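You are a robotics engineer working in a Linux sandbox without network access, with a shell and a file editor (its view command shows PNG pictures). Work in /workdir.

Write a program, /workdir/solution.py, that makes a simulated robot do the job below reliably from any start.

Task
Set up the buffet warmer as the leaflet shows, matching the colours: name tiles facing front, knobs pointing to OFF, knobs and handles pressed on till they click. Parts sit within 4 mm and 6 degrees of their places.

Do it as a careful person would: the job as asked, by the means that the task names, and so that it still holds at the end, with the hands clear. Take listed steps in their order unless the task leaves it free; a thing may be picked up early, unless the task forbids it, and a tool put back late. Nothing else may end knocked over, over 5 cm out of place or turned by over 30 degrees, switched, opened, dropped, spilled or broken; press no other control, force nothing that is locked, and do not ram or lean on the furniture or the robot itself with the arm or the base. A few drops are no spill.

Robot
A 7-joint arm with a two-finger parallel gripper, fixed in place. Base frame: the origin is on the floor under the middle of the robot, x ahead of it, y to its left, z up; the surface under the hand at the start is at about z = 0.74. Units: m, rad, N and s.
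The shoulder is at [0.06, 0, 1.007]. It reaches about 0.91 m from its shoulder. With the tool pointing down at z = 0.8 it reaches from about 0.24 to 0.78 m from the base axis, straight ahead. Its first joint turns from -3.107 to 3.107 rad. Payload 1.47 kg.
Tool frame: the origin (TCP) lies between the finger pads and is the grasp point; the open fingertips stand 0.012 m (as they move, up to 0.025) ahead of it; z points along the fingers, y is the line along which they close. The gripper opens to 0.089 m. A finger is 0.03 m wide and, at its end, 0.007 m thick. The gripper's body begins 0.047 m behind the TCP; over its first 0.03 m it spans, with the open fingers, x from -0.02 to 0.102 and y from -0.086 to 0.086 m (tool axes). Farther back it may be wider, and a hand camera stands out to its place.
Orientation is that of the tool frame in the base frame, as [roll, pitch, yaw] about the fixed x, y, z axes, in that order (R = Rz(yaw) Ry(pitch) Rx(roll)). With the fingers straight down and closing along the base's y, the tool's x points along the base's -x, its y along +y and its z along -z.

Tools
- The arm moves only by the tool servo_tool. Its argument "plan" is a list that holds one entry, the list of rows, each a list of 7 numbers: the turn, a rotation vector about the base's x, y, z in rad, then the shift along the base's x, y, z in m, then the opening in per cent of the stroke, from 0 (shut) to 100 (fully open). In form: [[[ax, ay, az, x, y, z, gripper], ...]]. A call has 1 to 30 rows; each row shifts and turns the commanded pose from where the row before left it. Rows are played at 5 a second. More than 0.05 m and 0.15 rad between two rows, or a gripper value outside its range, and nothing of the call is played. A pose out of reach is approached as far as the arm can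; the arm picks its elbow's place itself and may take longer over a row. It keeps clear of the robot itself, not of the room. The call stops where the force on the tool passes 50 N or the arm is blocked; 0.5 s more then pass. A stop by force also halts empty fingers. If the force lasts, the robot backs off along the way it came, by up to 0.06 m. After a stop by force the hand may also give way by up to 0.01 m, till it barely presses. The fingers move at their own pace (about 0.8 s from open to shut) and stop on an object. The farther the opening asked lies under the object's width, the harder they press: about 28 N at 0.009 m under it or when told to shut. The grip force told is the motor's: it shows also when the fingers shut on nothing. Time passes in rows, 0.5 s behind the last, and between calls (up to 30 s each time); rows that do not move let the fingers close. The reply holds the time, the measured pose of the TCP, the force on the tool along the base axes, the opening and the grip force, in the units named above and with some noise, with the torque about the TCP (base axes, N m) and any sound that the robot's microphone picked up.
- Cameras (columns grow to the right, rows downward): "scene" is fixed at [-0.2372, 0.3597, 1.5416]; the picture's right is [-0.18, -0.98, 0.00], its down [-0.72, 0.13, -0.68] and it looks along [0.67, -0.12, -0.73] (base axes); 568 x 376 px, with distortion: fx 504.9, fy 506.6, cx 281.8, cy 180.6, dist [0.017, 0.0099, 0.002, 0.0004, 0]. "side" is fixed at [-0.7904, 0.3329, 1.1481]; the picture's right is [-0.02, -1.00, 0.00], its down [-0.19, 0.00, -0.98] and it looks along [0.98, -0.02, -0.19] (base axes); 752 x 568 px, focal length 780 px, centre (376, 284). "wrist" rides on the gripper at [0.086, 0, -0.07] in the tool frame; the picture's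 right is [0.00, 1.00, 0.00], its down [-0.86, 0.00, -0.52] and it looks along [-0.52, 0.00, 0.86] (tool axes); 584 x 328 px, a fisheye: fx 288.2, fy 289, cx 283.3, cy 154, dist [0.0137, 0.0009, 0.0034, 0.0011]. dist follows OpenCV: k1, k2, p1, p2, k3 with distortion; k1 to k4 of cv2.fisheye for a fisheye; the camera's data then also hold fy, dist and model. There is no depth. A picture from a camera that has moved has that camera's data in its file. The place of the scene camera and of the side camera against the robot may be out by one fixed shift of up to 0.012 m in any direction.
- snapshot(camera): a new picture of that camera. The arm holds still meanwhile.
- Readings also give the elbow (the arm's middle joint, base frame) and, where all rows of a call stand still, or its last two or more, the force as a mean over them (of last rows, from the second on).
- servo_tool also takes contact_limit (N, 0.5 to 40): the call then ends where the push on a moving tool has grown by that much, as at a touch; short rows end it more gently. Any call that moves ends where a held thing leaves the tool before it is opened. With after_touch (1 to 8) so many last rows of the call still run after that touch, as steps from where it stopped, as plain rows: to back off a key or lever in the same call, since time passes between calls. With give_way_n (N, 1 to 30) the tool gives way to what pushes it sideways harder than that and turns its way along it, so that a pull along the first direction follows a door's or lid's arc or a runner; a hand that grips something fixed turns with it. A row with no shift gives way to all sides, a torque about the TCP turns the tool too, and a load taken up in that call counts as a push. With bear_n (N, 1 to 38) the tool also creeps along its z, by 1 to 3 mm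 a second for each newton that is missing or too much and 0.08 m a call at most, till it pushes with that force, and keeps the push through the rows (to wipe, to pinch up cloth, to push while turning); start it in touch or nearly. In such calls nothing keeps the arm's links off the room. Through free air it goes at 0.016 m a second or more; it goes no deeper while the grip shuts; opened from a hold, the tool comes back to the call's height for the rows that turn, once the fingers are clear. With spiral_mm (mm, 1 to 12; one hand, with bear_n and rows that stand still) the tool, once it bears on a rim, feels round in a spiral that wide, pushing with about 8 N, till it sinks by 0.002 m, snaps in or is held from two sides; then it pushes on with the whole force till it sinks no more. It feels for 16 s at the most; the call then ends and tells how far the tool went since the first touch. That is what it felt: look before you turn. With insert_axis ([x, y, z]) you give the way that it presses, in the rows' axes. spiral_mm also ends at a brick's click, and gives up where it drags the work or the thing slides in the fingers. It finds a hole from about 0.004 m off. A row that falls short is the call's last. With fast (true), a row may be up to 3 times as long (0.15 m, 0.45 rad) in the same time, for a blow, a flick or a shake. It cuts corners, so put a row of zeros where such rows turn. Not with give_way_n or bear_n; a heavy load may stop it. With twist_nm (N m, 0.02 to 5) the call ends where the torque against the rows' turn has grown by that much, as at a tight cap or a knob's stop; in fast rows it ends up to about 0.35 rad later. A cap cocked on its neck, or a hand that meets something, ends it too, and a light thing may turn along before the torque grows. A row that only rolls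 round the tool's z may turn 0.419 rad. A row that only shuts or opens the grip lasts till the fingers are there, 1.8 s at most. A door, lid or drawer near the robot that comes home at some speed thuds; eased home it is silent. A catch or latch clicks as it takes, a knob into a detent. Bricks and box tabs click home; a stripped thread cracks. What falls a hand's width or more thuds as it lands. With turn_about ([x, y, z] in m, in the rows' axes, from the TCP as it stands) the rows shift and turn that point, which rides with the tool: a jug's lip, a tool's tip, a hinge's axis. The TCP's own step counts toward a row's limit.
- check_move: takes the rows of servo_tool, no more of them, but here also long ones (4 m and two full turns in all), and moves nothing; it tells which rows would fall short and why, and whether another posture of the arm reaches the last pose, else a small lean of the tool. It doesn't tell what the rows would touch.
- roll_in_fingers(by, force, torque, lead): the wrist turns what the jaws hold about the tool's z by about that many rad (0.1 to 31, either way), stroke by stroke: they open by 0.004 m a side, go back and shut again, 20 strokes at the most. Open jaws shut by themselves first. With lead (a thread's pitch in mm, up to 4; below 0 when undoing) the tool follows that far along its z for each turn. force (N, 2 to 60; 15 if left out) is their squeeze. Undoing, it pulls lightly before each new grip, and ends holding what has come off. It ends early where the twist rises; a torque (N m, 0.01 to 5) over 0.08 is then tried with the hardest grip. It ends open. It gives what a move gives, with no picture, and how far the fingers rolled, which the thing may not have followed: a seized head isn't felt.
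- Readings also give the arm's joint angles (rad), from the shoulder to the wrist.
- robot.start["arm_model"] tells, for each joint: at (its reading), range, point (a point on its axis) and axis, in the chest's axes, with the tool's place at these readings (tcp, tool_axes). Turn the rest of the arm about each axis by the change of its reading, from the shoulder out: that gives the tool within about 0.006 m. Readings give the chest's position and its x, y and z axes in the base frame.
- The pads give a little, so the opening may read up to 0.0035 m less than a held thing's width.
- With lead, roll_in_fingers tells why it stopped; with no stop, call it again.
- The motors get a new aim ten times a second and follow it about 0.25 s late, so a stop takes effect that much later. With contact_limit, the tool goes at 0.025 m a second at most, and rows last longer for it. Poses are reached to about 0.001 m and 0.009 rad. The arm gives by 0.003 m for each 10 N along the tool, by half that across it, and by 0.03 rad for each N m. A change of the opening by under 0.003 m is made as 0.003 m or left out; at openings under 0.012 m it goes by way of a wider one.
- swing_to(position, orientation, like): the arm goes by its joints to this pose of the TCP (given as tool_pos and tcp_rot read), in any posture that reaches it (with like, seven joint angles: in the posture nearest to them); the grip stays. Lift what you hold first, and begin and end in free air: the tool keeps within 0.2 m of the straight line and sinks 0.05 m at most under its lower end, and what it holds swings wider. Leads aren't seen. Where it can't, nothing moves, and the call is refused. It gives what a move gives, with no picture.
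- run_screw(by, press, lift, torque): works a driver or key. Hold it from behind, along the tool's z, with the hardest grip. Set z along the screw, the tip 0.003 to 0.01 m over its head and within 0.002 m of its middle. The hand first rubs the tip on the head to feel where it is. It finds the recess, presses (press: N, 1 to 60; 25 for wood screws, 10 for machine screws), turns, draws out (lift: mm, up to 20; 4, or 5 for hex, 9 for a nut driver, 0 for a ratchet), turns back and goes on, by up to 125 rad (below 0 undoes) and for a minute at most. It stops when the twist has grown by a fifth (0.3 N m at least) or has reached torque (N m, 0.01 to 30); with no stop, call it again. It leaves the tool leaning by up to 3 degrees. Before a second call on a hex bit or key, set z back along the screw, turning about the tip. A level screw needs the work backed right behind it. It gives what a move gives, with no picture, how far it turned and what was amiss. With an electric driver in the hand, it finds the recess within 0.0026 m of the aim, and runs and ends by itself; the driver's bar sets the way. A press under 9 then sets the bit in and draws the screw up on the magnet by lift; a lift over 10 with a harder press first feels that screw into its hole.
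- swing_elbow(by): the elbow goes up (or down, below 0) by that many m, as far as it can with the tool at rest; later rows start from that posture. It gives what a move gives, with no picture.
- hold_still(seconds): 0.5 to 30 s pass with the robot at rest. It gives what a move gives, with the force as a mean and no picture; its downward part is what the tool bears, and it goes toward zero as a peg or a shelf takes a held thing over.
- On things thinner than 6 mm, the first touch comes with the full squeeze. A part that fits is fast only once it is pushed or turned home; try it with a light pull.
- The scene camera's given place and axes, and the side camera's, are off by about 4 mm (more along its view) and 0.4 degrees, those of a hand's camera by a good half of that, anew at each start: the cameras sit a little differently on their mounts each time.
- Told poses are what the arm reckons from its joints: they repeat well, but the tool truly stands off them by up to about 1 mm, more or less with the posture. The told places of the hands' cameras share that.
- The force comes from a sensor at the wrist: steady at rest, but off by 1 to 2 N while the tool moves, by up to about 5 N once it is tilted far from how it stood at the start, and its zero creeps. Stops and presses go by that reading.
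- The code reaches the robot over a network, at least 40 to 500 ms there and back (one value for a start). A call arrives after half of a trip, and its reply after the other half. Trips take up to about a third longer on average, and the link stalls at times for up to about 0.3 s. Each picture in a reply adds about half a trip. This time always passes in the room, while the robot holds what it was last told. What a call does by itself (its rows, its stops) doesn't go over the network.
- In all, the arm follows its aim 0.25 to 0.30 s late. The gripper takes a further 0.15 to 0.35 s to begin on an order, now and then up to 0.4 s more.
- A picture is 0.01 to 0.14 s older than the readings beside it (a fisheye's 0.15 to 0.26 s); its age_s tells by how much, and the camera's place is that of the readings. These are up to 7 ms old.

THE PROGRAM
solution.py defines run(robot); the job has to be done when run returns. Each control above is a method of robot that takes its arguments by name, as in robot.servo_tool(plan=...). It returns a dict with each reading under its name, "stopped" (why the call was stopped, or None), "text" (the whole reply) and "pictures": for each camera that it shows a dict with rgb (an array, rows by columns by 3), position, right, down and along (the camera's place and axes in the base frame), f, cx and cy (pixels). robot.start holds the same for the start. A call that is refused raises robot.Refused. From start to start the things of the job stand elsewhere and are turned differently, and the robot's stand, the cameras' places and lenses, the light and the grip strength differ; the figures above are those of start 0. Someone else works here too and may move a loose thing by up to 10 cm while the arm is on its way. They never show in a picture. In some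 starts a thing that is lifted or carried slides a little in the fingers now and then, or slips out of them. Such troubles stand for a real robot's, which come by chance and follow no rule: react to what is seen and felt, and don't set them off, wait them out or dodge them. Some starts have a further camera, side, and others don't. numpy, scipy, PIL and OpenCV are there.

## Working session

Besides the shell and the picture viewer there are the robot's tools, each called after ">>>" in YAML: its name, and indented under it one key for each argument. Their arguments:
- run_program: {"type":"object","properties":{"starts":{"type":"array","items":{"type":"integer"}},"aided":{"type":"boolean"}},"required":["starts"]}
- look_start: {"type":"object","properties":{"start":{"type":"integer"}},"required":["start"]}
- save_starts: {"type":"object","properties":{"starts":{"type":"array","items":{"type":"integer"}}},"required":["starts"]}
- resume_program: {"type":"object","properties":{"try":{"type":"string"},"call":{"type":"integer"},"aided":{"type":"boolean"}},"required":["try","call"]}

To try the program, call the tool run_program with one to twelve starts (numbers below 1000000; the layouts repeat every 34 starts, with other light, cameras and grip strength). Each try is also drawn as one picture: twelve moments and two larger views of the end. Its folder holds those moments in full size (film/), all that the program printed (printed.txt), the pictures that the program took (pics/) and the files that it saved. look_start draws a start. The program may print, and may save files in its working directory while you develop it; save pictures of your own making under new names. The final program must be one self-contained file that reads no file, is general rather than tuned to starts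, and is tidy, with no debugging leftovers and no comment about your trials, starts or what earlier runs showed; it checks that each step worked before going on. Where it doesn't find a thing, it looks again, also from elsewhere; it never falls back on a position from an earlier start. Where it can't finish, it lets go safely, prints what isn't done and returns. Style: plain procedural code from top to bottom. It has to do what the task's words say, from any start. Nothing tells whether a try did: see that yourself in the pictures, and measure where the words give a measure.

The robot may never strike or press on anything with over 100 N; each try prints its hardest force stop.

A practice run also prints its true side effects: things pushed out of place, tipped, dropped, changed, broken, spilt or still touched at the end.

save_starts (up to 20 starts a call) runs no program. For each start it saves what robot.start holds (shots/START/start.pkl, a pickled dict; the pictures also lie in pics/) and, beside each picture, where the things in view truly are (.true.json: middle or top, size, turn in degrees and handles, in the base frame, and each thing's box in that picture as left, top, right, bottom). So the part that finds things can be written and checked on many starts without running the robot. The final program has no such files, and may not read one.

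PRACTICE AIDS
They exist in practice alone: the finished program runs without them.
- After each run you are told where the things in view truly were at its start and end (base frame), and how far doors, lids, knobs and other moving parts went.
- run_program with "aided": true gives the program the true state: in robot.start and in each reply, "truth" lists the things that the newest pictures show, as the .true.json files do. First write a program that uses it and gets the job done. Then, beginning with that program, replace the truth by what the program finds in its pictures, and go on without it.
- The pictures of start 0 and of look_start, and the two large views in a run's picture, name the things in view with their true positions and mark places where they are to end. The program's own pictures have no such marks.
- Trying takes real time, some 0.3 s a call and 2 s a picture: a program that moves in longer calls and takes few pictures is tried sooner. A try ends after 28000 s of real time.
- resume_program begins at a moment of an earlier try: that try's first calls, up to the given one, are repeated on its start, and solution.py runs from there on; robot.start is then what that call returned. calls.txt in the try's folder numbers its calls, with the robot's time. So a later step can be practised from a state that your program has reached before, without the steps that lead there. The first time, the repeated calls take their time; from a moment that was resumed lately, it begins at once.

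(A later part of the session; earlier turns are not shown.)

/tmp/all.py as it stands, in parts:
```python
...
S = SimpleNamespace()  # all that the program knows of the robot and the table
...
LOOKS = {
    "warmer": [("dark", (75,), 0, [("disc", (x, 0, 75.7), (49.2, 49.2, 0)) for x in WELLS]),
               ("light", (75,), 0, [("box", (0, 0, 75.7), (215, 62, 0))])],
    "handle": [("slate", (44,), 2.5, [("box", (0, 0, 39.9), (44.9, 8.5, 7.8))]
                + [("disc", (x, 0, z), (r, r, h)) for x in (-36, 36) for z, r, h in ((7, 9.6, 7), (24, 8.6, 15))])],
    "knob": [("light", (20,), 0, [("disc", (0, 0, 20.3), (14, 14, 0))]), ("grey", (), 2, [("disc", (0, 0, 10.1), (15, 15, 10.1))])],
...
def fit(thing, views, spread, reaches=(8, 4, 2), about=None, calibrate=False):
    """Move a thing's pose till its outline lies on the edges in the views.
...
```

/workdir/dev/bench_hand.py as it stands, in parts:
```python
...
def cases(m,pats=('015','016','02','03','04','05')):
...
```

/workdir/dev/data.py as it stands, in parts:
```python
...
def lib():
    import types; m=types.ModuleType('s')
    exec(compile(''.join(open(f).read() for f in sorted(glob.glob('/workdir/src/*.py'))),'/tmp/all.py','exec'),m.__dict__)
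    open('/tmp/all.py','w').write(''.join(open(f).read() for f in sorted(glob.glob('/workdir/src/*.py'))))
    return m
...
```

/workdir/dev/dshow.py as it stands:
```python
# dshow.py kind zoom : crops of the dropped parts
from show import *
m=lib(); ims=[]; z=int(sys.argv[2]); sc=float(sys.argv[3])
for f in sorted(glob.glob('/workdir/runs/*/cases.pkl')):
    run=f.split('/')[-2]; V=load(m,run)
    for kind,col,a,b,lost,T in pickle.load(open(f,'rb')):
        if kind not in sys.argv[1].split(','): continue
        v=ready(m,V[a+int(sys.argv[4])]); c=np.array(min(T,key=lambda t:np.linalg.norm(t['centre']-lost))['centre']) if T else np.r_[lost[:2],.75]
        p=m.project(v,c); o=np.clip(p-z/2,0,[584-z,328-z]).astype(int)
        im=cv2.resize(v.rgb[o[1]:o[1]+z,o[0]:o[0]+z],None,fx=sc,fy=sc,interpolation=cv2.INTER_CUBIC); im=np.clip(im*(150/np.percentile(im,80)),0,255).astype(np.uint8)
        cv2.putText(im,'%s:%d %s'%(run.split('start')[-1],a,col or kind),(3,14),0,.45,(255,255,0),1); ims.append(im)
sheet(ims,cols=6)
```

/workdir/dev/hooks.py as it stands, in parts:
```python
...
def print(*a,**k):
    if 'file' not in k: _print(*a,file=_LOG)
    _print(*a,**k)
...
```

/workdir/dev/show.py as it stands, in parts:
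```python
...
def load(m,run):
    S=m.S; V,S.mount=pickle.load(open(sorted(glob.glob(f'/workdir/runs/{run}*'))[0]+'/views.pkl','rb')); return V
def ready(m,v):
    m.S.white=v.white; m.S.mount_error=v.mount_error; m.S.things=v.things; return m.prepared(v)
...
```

View /workdir/view/a.png

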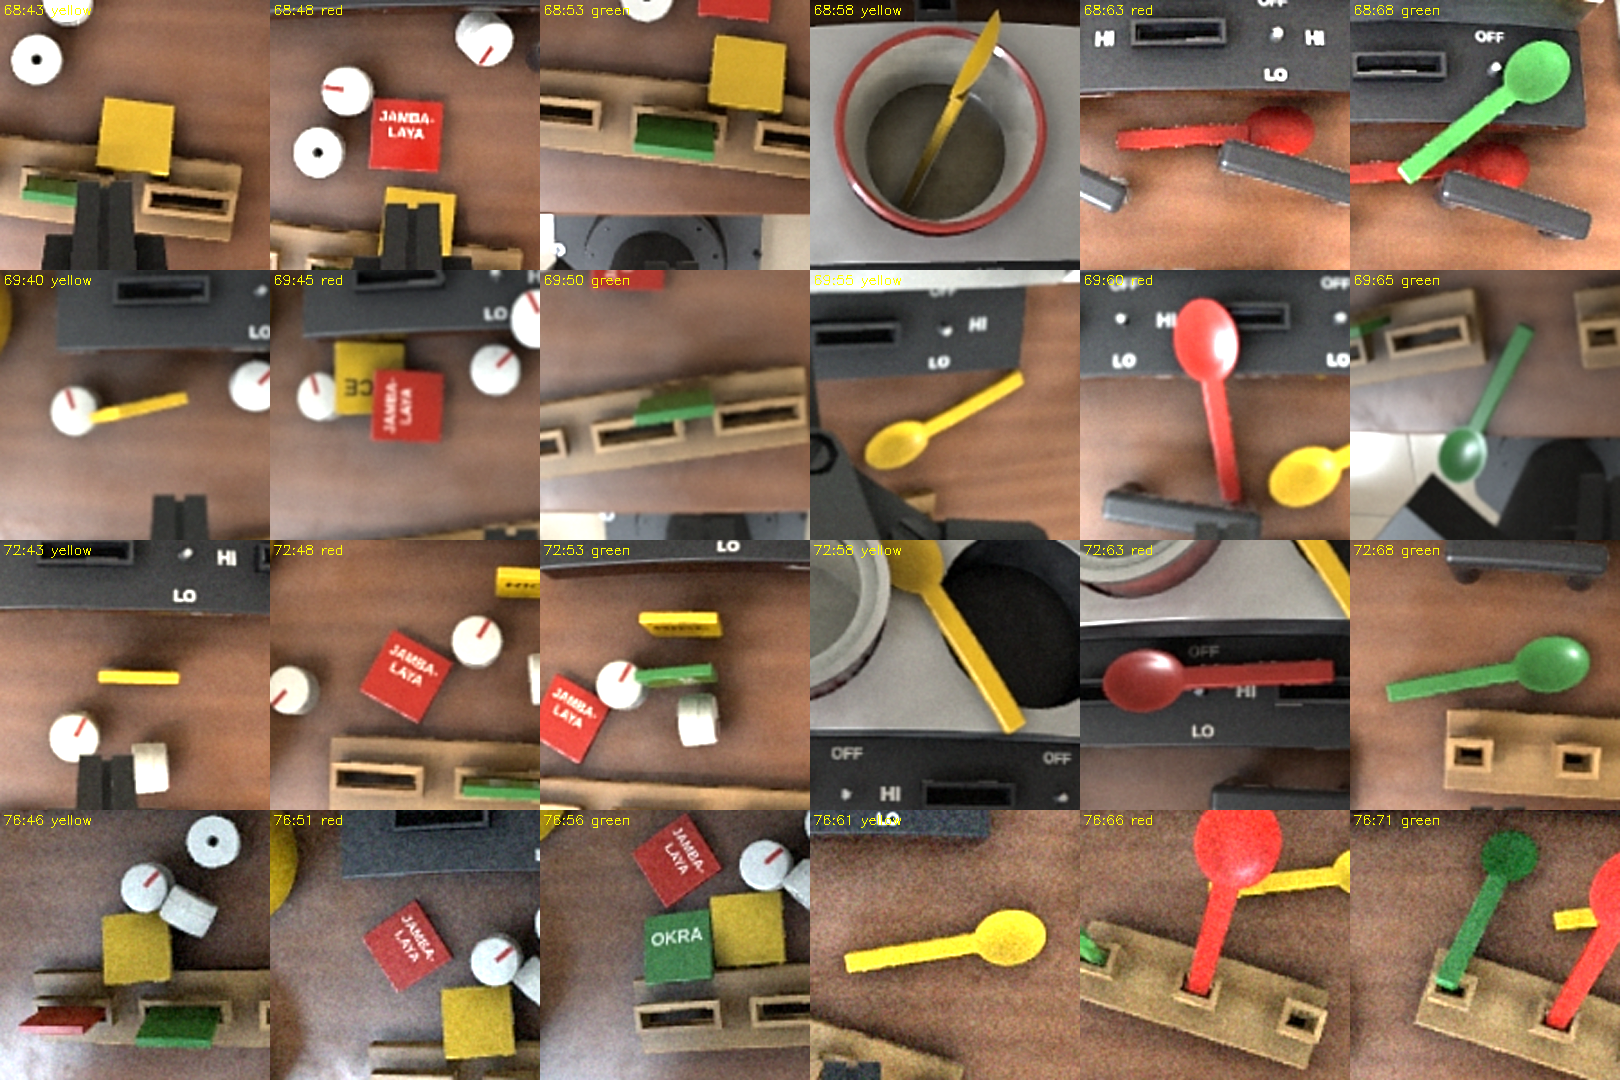

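>>> run_program:
  starts: [77,78,82]
  aided: true

```text
start 77: the program ran to its end; ended at 494 s after 233 calls; force stops 0; side effects: none; picture: runs/028_start77/film.png
truly, at the start (base frame, m): buffet warmer middle [0.636, 0.318, 0.783], turned -45.0 degrees; yellow crock middle [0.347, 0.463, 0.778], turned 118.0 degrees; crock lid middle [0.648, -0.068, 0.763], turned 41.0 degrees; yellow name tile middle [0.428, 0.151, 0.774], turned -47.0 degrees; yellow buffet spoon middle [0.58, 0.019, 0.816], turned -46.0 degrees; red crock middle [0.456, 0.568, 0.778], turned -45.0 degrees; crock lid middle [0.725, -0.205, 0.763], turned 25.0 degrees; red name tile middle [0.326, 0.26, 0.774], turned -47.0 degrees; red buffet spoon middle [0.539, 0.062, 0.816], turned -46.0 degrees; green crock middle [0.247, 0.331, 0.778], turned -46.0 degrees; crock lid middle [0.785, -0.036, 0.763], turned 45.0 degrees; green name tile middle [0.377, 0.206, 0.774], turned -47.0 degrees; green buffet spoon middle [0.498, 0.106, 0.816], turned -46.0 degrees; white heat knob middle [0.373, 0.309, 0.75], turned 97.0 degrees; white heat knob middle [0.436, 0.29, 0.75], turned -105.0 degrees; white heat knob middle [0.459, 0.214, 0.75], turned 27.0 degrees
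truly, at the end (base frame, m): buffet warmer middle [0.636, 0.318, 0.783], turned -45.0 degrees; yellow crock middle [0.361, 0.453, 0.778], turned 115.0 degrees; crock lid middle [0.647, -0.072, 0.763], turned 49.0 degrees; yellow name tile middle [0.428, 0.151, 0.774], turned -47.0 degrees; yellow buffet spoon middle [0.58, 0.019, 0.816], turned -46.0 degrees; red crock middle [0.565, 0.422, 0.835], turned -109.0 degrees; crock lid middle [0.735, -0.008, 0.779], turned 46.0 degrees; red name tile middle [0.326, 0.26, 0.774], turned -47.0 degrees; red buffet spoon middle [0.539, 0.062, 0.816], turned -46.0 degrees; green crock middle [0.267, 0.337, 0.778], turned -38.0 degrees; crock lid middle [0.79, -0.039, 0.763], turned 45.0 degrees; green name tile middle [0.377, 0.206, 0.774], turned -47.0 degrees; green buffet spoon middle [0.498, 0.106, 0.816], turned -46.0 degrees; white heat knob middle [0.373, 0.309, 0.75], turned 97.0 degrees; white heat knob middle [0.436, 0.29, 0.75], turned -105.0 degrees; white heat knob middle [0.459, 0.214, 0.75], turned 27.0 degrees

start 78: the program ran to its end; ended at 568 s after 260 calls; force stops 0; side effects: none; picture: runs/028_start78/film.png
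truly, at the start (base frame, m): buffet warmer middle [0.539, 0.311, 0.783], turned -40.0 degrees; yellow crock middle [0.275, 0.498, 0.778], turned 90.0 degrees; crock lid middle [0.597, -0.079, 0.763], turned 49.0 degrees; yellow name tile middle [0.343, 0.138, 0.774], turned -53.0 degrees; yellow buffet spoon middle [0.506, -0.021, 0.816], turned -50.0 degrees; red crock middle [0.388, 0.602, 0.778], turned -10.0 degrees; crock lid middle [0.793, -0.182, 0.763], turned -171.0 degrees; red name tile middle [0.252, 0.258, 0.774], turned -53.0 degrees; red buffet spoon middle [0.468, 0.025, 0.816], turned -50.0 degrees; green crock middle [0.146, 0.338, 0.778], turned 117.0 degrees; crock lid middle [0.7, -0.014, 0.763], turned 134.0 degrees; green name tile middle [0.297, 0.198, 0.774], turned -53.0 degrees; green buffet spoon middle [0.429, 0.071, 0.816], turned -50.0 degrees; white heat knob middle [0.288, 0.331, 0.75], turned -47.0 degrees; white heat knob middle [0.327, 0.282, 0.75], turned -5.0 degrees; white heat knob middle [0.387, 0.217, 0.75], turned 25.0 degrees
truly, at the end (base frame, m): buffet warmer middle [0.539, 0.311, 0.783], turned -40.0 degrees; yellow crock middle [0.459, 0.405, 0.83], turned 32.0 degrees; crock lid middle [0.498, 0.163, 0.779], turned 106.0 degrees; yellow name tile middle [0.343, 0.138, 0.774], turned -53.0 degrees; yellow buffet spoon middle [0.506, -0.021, 0.816], turned -50.0 degrees; red crock middle [0.553, 0.324, 0.844], turned 178.0 degrees; crock lid middle [0.754, -0.172, 0.763], turned -168.0 degrees; red name tile middle [0.252, 0.258, 0.774], turned -53.0 degrees; red buffet spoon middle [0.468, 0.025, 0.816], turned -50.0 degrees; green crock middle [0.221, 0.364, 0.778], turned 111.0 degrees; crock lid middle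 [0.694, -0.015, 0.763], turned 135.0 degrees; green name tile middle [0.297, 0.198, 0.774], turned -53.0 degrees; green buffet spoon middle [0.429, 0.071, 0.816], turned -50.0 degrees; white heat knob middle [0.288, 0.331, 0.75], turned -47.0 degrees; white heat knob middle [0.327, 0.282, 0.75], turned -5.0 degrees; white heat knob middle [0.387, 0.217, 0.75], turned 25.0 degrees

start 82: the program ran to its end; ended at 518 s after 235 calls; force stops 0; side effects: none; picture: runs/028_start82/film.png
truly, at the start (base frame, m): buffet warmer middle [0.541, 0.401, 0.783], turned -47.0 degrees; yellow crock middle [0.288, 0.567, 0.778], turned -35.0 degrees; crock lid middle [0.555, 0.013, 0.763], turned 43.0 degrees; yellow name tile middle [0.323, 0.236, 0.774], turned -44.0 degrees; yellow buffet spoon middle [0.483, 0.098, 0.816], turned -28.0 degrees; red crock middle [0.375, 0.666, 0.778], turned 149.0 degrees; crock lid middle [0.704, -0.113, 0.763], turned -95.0 degrees; red name tile middle [0.215, 0.34, 0.774], turned -44.0 degrees; red buffet spoon middle [0.43, 0.126, 0.816], turned -28.0 degrees; green crock middle [0.131, 0.499, 0.778], turned -34.0 degrees; crock lid middle [0.679, 0.071, 0.763], turned 45.0 degrees; green name tile middle [0.269, 0.288, 0.774], turned -44.0 degrees; green buffet spoon middle [0.376, 0.153, 0.816], turned -28.0 degrees; white heat knob middle [0.227, 0.439, 0.75], turned -1.0 degrees; white heat knob middle [0.322, 0.387, 0.75], turned -79.0 degrees; white heat knob middle [0.356, 0.33, 0.75], turned 5.0 degrees
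truly, at the end (base frame, m): buffet warmer middle [0.54, 0.402, 0.783], turned -47.0 degrees; yellow crock middle [0.278, 0.574, 0.778], turned -28.0 degrees; crock lid middle [0.557, 0.008, 0.763], turned 44.0 degrees; yellow name tile middle [0.323, 0.236, 0.774], turned -44.0 degrees; yellow buffet spoon middle [0.483, 0.098, 0.816], turned -28.0 degrees; red crock middle [0.473, 0.505, 0.803], turned 132.0 degrees; crock lid middle [0.708, -0.113, 0.763], turned -95.0 degrees; red name tile middle [0.215, 0.34, 0.774], turned -44.0 degrees; red buffet spoon middle [0.429, 0.126, 0.816], turned -28.0 degrees; green crock middle [0.217, 0.45, 0.778], turned -58.0 degrees; crock lid middle [0.546, 0.077, 0.772], turned 44.0 degrees; green name tile middle [0.269, 0.288, 0.774], turned -44.0 degrees; green buffet spoon middle [0.376, 0.154, 0.816], turned -28.0 degrees; white heat knob middle [0.262, 0.395, 0.75], turned -10.0 degrees; white heat knob middle [0.322, 0.387, 0.75], turned -79.0 degrees; white heat knob middle [0.356, 0.33, 0.75], turned 5.0 degrees
```

```bash
cd /workdir; for r in 77 78 82; do echo; echo == $r; grep -E "DROP|LANDED|no look|^(handle|knob|tile|spoon|crock|lid) " runs/028_start$r/log.txt | grep -v "not in the fingers" | sed 's/ r\[.*//' | awk '/DROP/{printf "\n%s",$0; next}{printf " %s",$0}' | tr -s ' '; done; cd dev; python dshow.py crock,lid,handle 200 1.3 0
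```

```text
== 77

 DROP crock yellow at [-309.2 -121.9 63. ] LANDED yellow crock [-290.2 -119.4 38.1] tilt 0 off 19 v 19
 DROP crock red at [-179.4 -0.1 160.1] LANDED red crock [-123.2 1.8 95.1] tilt 48 off 55 v 24
 DROP crock green at [-237.6 -253.7 67.4] LANDED green crock [-275.6 -268. 38.1] tilt 0 off 41 v 29
 DROP lid None at [ 297.4 -182.6 189.4] LANDED crock lid [ 301.2 -182.1 40.1] tilt 31 off 3 v 34
 DROP lid None at [ 275.6 -284.4 29.2] LANDED crock lid [ 282.1 -292.3 23.1] tilt 0 off 11 v 39 LANDED crock lid [ 301.2 -182.1 40.1] tilt 31 off 105 v 39 lid None the fingers did not get hold of it LANDED crock lid [ 282.1 -292.3 23.1] tilt 0 off 146 v 44 LANDED crock lid [ 299.8 -184.9 39.1] tilt 29 off 62 v 44 LANDED crock lid [ 360.7 -168.3 23.1] tilt 0 off 2 v 44
== 78

 DROP crock yellow at [-167.3 -3.6 160.4] LANDED yellow crock [-121.6 1.8 92. ] tilt 39 off 47 v 19
 DROP crock red at [-82. -0.5 250.9] LANDED red crock [ 1.4 -4.2 103. ] tilt 84 off 84 v 24 crock green the fingers did not get hold of it LANDED green crock [-279.3 -184.1 38. ] tilt 0 off 79 v 29
 DROP lid None at [ 318.9 -181.2 82.3] LANDED crock lid [ 326.8 -175.2 23. ] tilt 0 off 10 v 34
 DROP lid None at [ 20.3 -19.9 129.7] LANDED crock lid [ 62.3 -162.8 39. ] tilt 29 off 148 v 39 LANDED crock lid [ 326.8 -175.2 23. ] tilt 0 off 339 v 39
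 DROP lid None at [ 463.7 -262.8 195.3] LANDED crock lid [ 62.3 -162.8 39. ] tilt 29 off 414 v 44 LANDED crock lid [ 473. -258.1 23. ] tilt 0 off 10 v 44 LANDED crock lid [ 326.8 -175.2 23. ] tilt 0 off 163 v 44
== 82

 DROP crock yellow at [-292.2 -97.3 159.7] LANDED yellow crock [-304.4 -98.5 37.9] tilt 0 off 12 v 19
 DROP crock red at [-102.2 8. 246.4] LANDED red crock [-121.6 -1.5 62.9] tilt 0 off 23 v 24
 DROP crock green at [-195.5 -174.4 74.9] LANDED green crock [-254.3 -227.3 37.9] tilt 0 off 79 v 29
 DROP lid None at [ 296.4 -274.3 135.8] LANDED crock lid [ 296.8 -271.7 22.9] tilt 0 off 3 v 34
 DROP lid None at [ 489.5 -250.1 81.8] LANDED crock lid [ 296.8 -271.7 22.9] tilt 0 off 194 v 39 LANDED crock lid [ 492.5 -246.4 22.9] tilt 0 off 5 v 39
 DROP lid None at [173.7 -56.4 192.7] LANDED crock lid [ 301.3 -275.8 22.9] tilt 0 off 253 v 44 LANDED crock lid [ 492.5 -246.4 22.9] tilt 0 off 370 v 44 LANDED crock lid [ 243. -237.2 31.9] tilt 13 off 193 v 44
```

View /workdir/view/a.png

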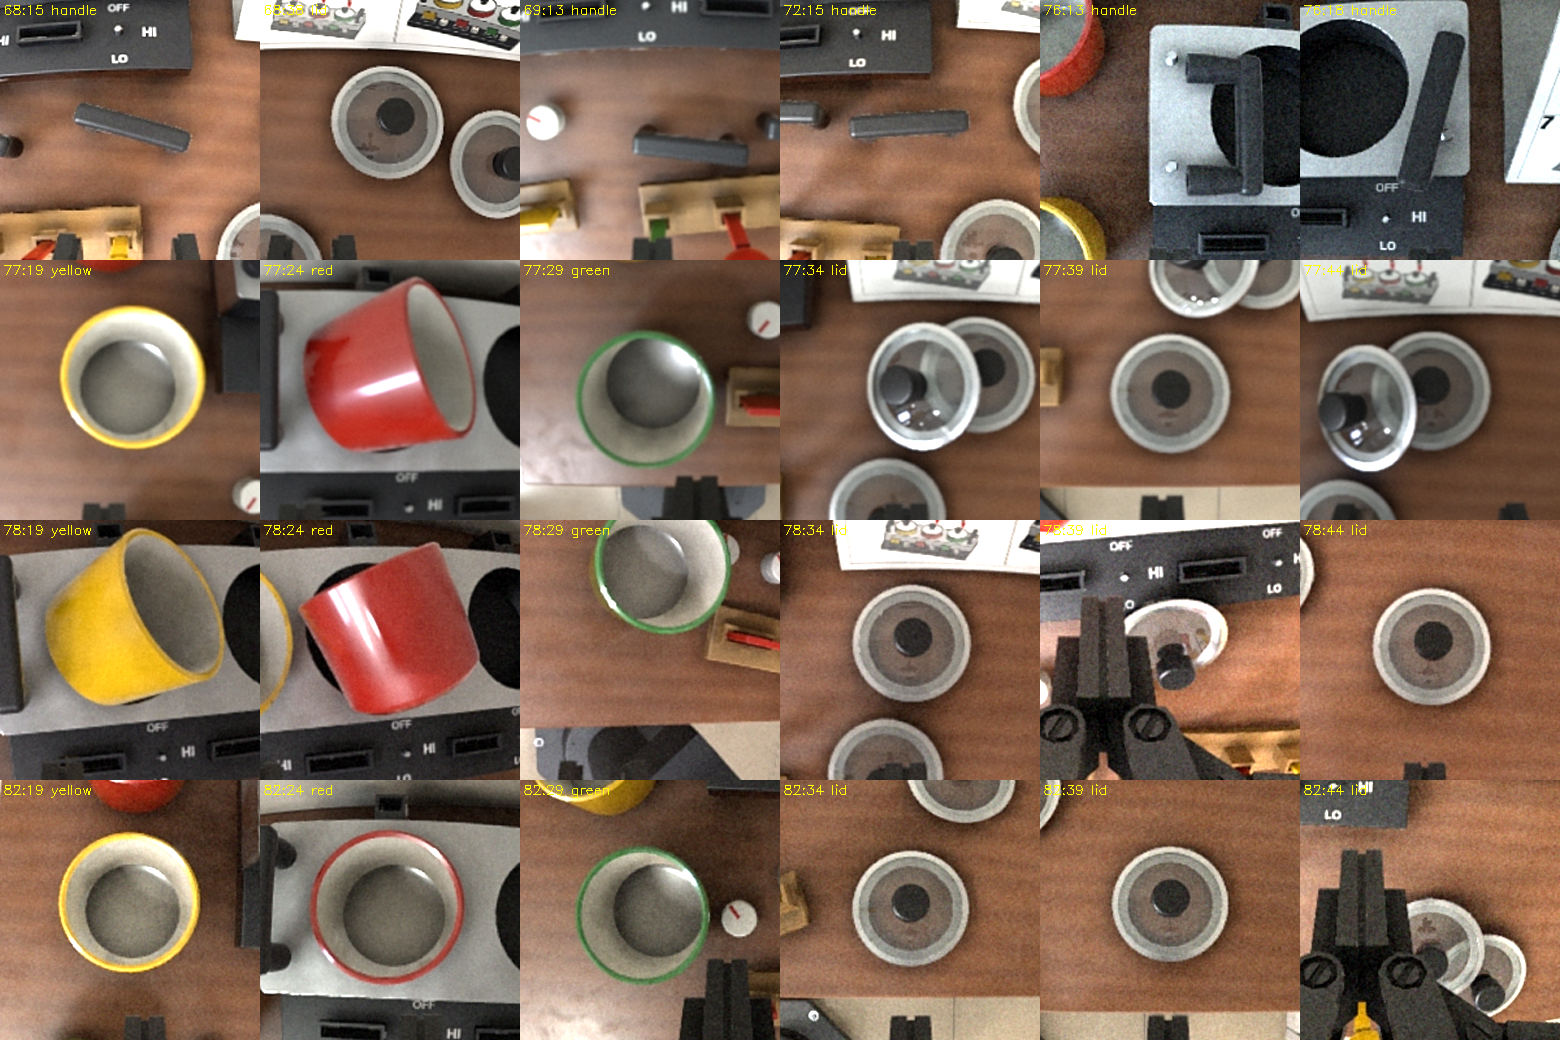

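```bash
cd /workdir
cat dev/data.py | head -40; cat > dev/t62.py <<'E'
# crock profile: fit stacked discs to survey views
from show import *
m=lib(); S=m.S
for run in ('026_start34','026_start50','026_start55'):
    V=load(m,run); views=[ready(m,v) for v in V[:4]+V[7:9]]; ready(m,V[11]); S.held=None
    out=[]
    for rb in (37,39,40,41,42,43,45):
        m.LOOKS['crock']=[("own",(76,),0,[("disc",(0,0,z),(r,r,4.75)) for z in np.arange(4.75,76,9.5) for r in [rb+(48-rb)*z/76]])]
        out.append(np.mean([m.fit(m.SimpleNamespace(**vars(t)) and t,views,(1e-5,1e-5,0,0,0,0),(3,)) for t in S.things if t.kind=='crock']))
    print(run,np.round(out,3))
E
cd dev; python t62.py
```

```text
import sys,time,pickle,glob; sys.path.insert(0,'/workdir'); sys.path.insert(0,'/workdir/dev')
import numpy as np, cv2
from truth import truth
from cam import start, save
np.set_printoptions(precision=2,suppress=True,linewidth=170)
IDS=[2,3,5,6,7,11,12,22,23,27]
def lib():
    import types; m=types.ModuleType('s')
    exec(compile(''.join(open(f).read() for f in sorted(glob.glob('/workdir/src/*.py'))),'/tmp/all.py','exec'),m.__dict__)
    open('/tmp/all.py','w').write(''.join(open(f).read() for f in sorted(glob.glob('/workdir/src/*.py'))))
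    return m
def views(i):
    V,mount=pickle.load(open(f'/workdir/runs/008_start{i}/views.pkl','rb'))
    for v in V: v.smooth=cv2.GaussianBlur(v.rgb.astype(np.float32),(0,0),.6)
    return V,mount
def setup(m,i):
    """state + prepared views of data set i"""
    S=m.S; V,mount=views(i); st=start(i); m.S.clicked=False; m.note(st); m.load_arm(st); S.mount=mount; S.mount_error=np.eye(4); S.white=None; S.things=[]; S.held=None; S.table=.74
    S.white=m.new_view(st['pictures']['wrist'],True).white
    for v in V: v.tool=v.told@np.linalg.inv(mount); m.prepared(v)
    return V
KINDS=dict(warmer='warmer',lid='lid',crock='crock',tile='tile',spoon='spoon',knob='knob')
def true_things(m,T):
    out=[]
    for t in T:
        k=[k for k in KINDS if k in t['name']][0]; c=t['name'].split()[0]
        P=m.pose(list(t['centre'][:2])+[t['foot_top_z'][0]],(0,0,np.radians(t['yaw'])))
        if k=='warmer': P=P@m.pose((0,.0225,0))
        out.append(m.new_thing(k,P,c if c in m.COLOURS else None)); out[-1].racked=k in('tile','spoon') and P[2,3]>.748
    return out
def overlay(m,v,things,sc=1.5,g=.6):
    im=cv2.resize((255*np.clip(v.rgb/v.white/2.0,0,1)**g).astype(np.uint8),None,fx=sc,fy=sc,interpolation=cv2.INTER_CUBIC)
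    for t in things:
        if t.kind not in m.LOOKS: continue
        oth=[o for o in m.S.things if o is not t and o.kind not in ('table','wall','unseen')]
        for paint,p,o in m.silhouette(t,v,m.occluders(t)):
            for u,w in (m.project(v,m.carry(t.pose,p))+.5)*sc-.5: cv2.circle(im,(int(round(u)),int(round(w))),1 if sc>2.5 else 0,(0,255,255),-1)
    return im
def sheet(ims,f='/workdir/view/a.png',cols=2):
    ims=list(ims)+[ims[0]*0]*(-len(ims)%cols)
026_start34 [0.28 0.3  0.31 0.32 0.35 0.38 0.36]
026_start50 [0.22 0.23 0.24 0.25 0.26 0.28 0.29]
026_start55 [0.28 0.31 0.32 0.32 0.35 0.36 0.39]
```

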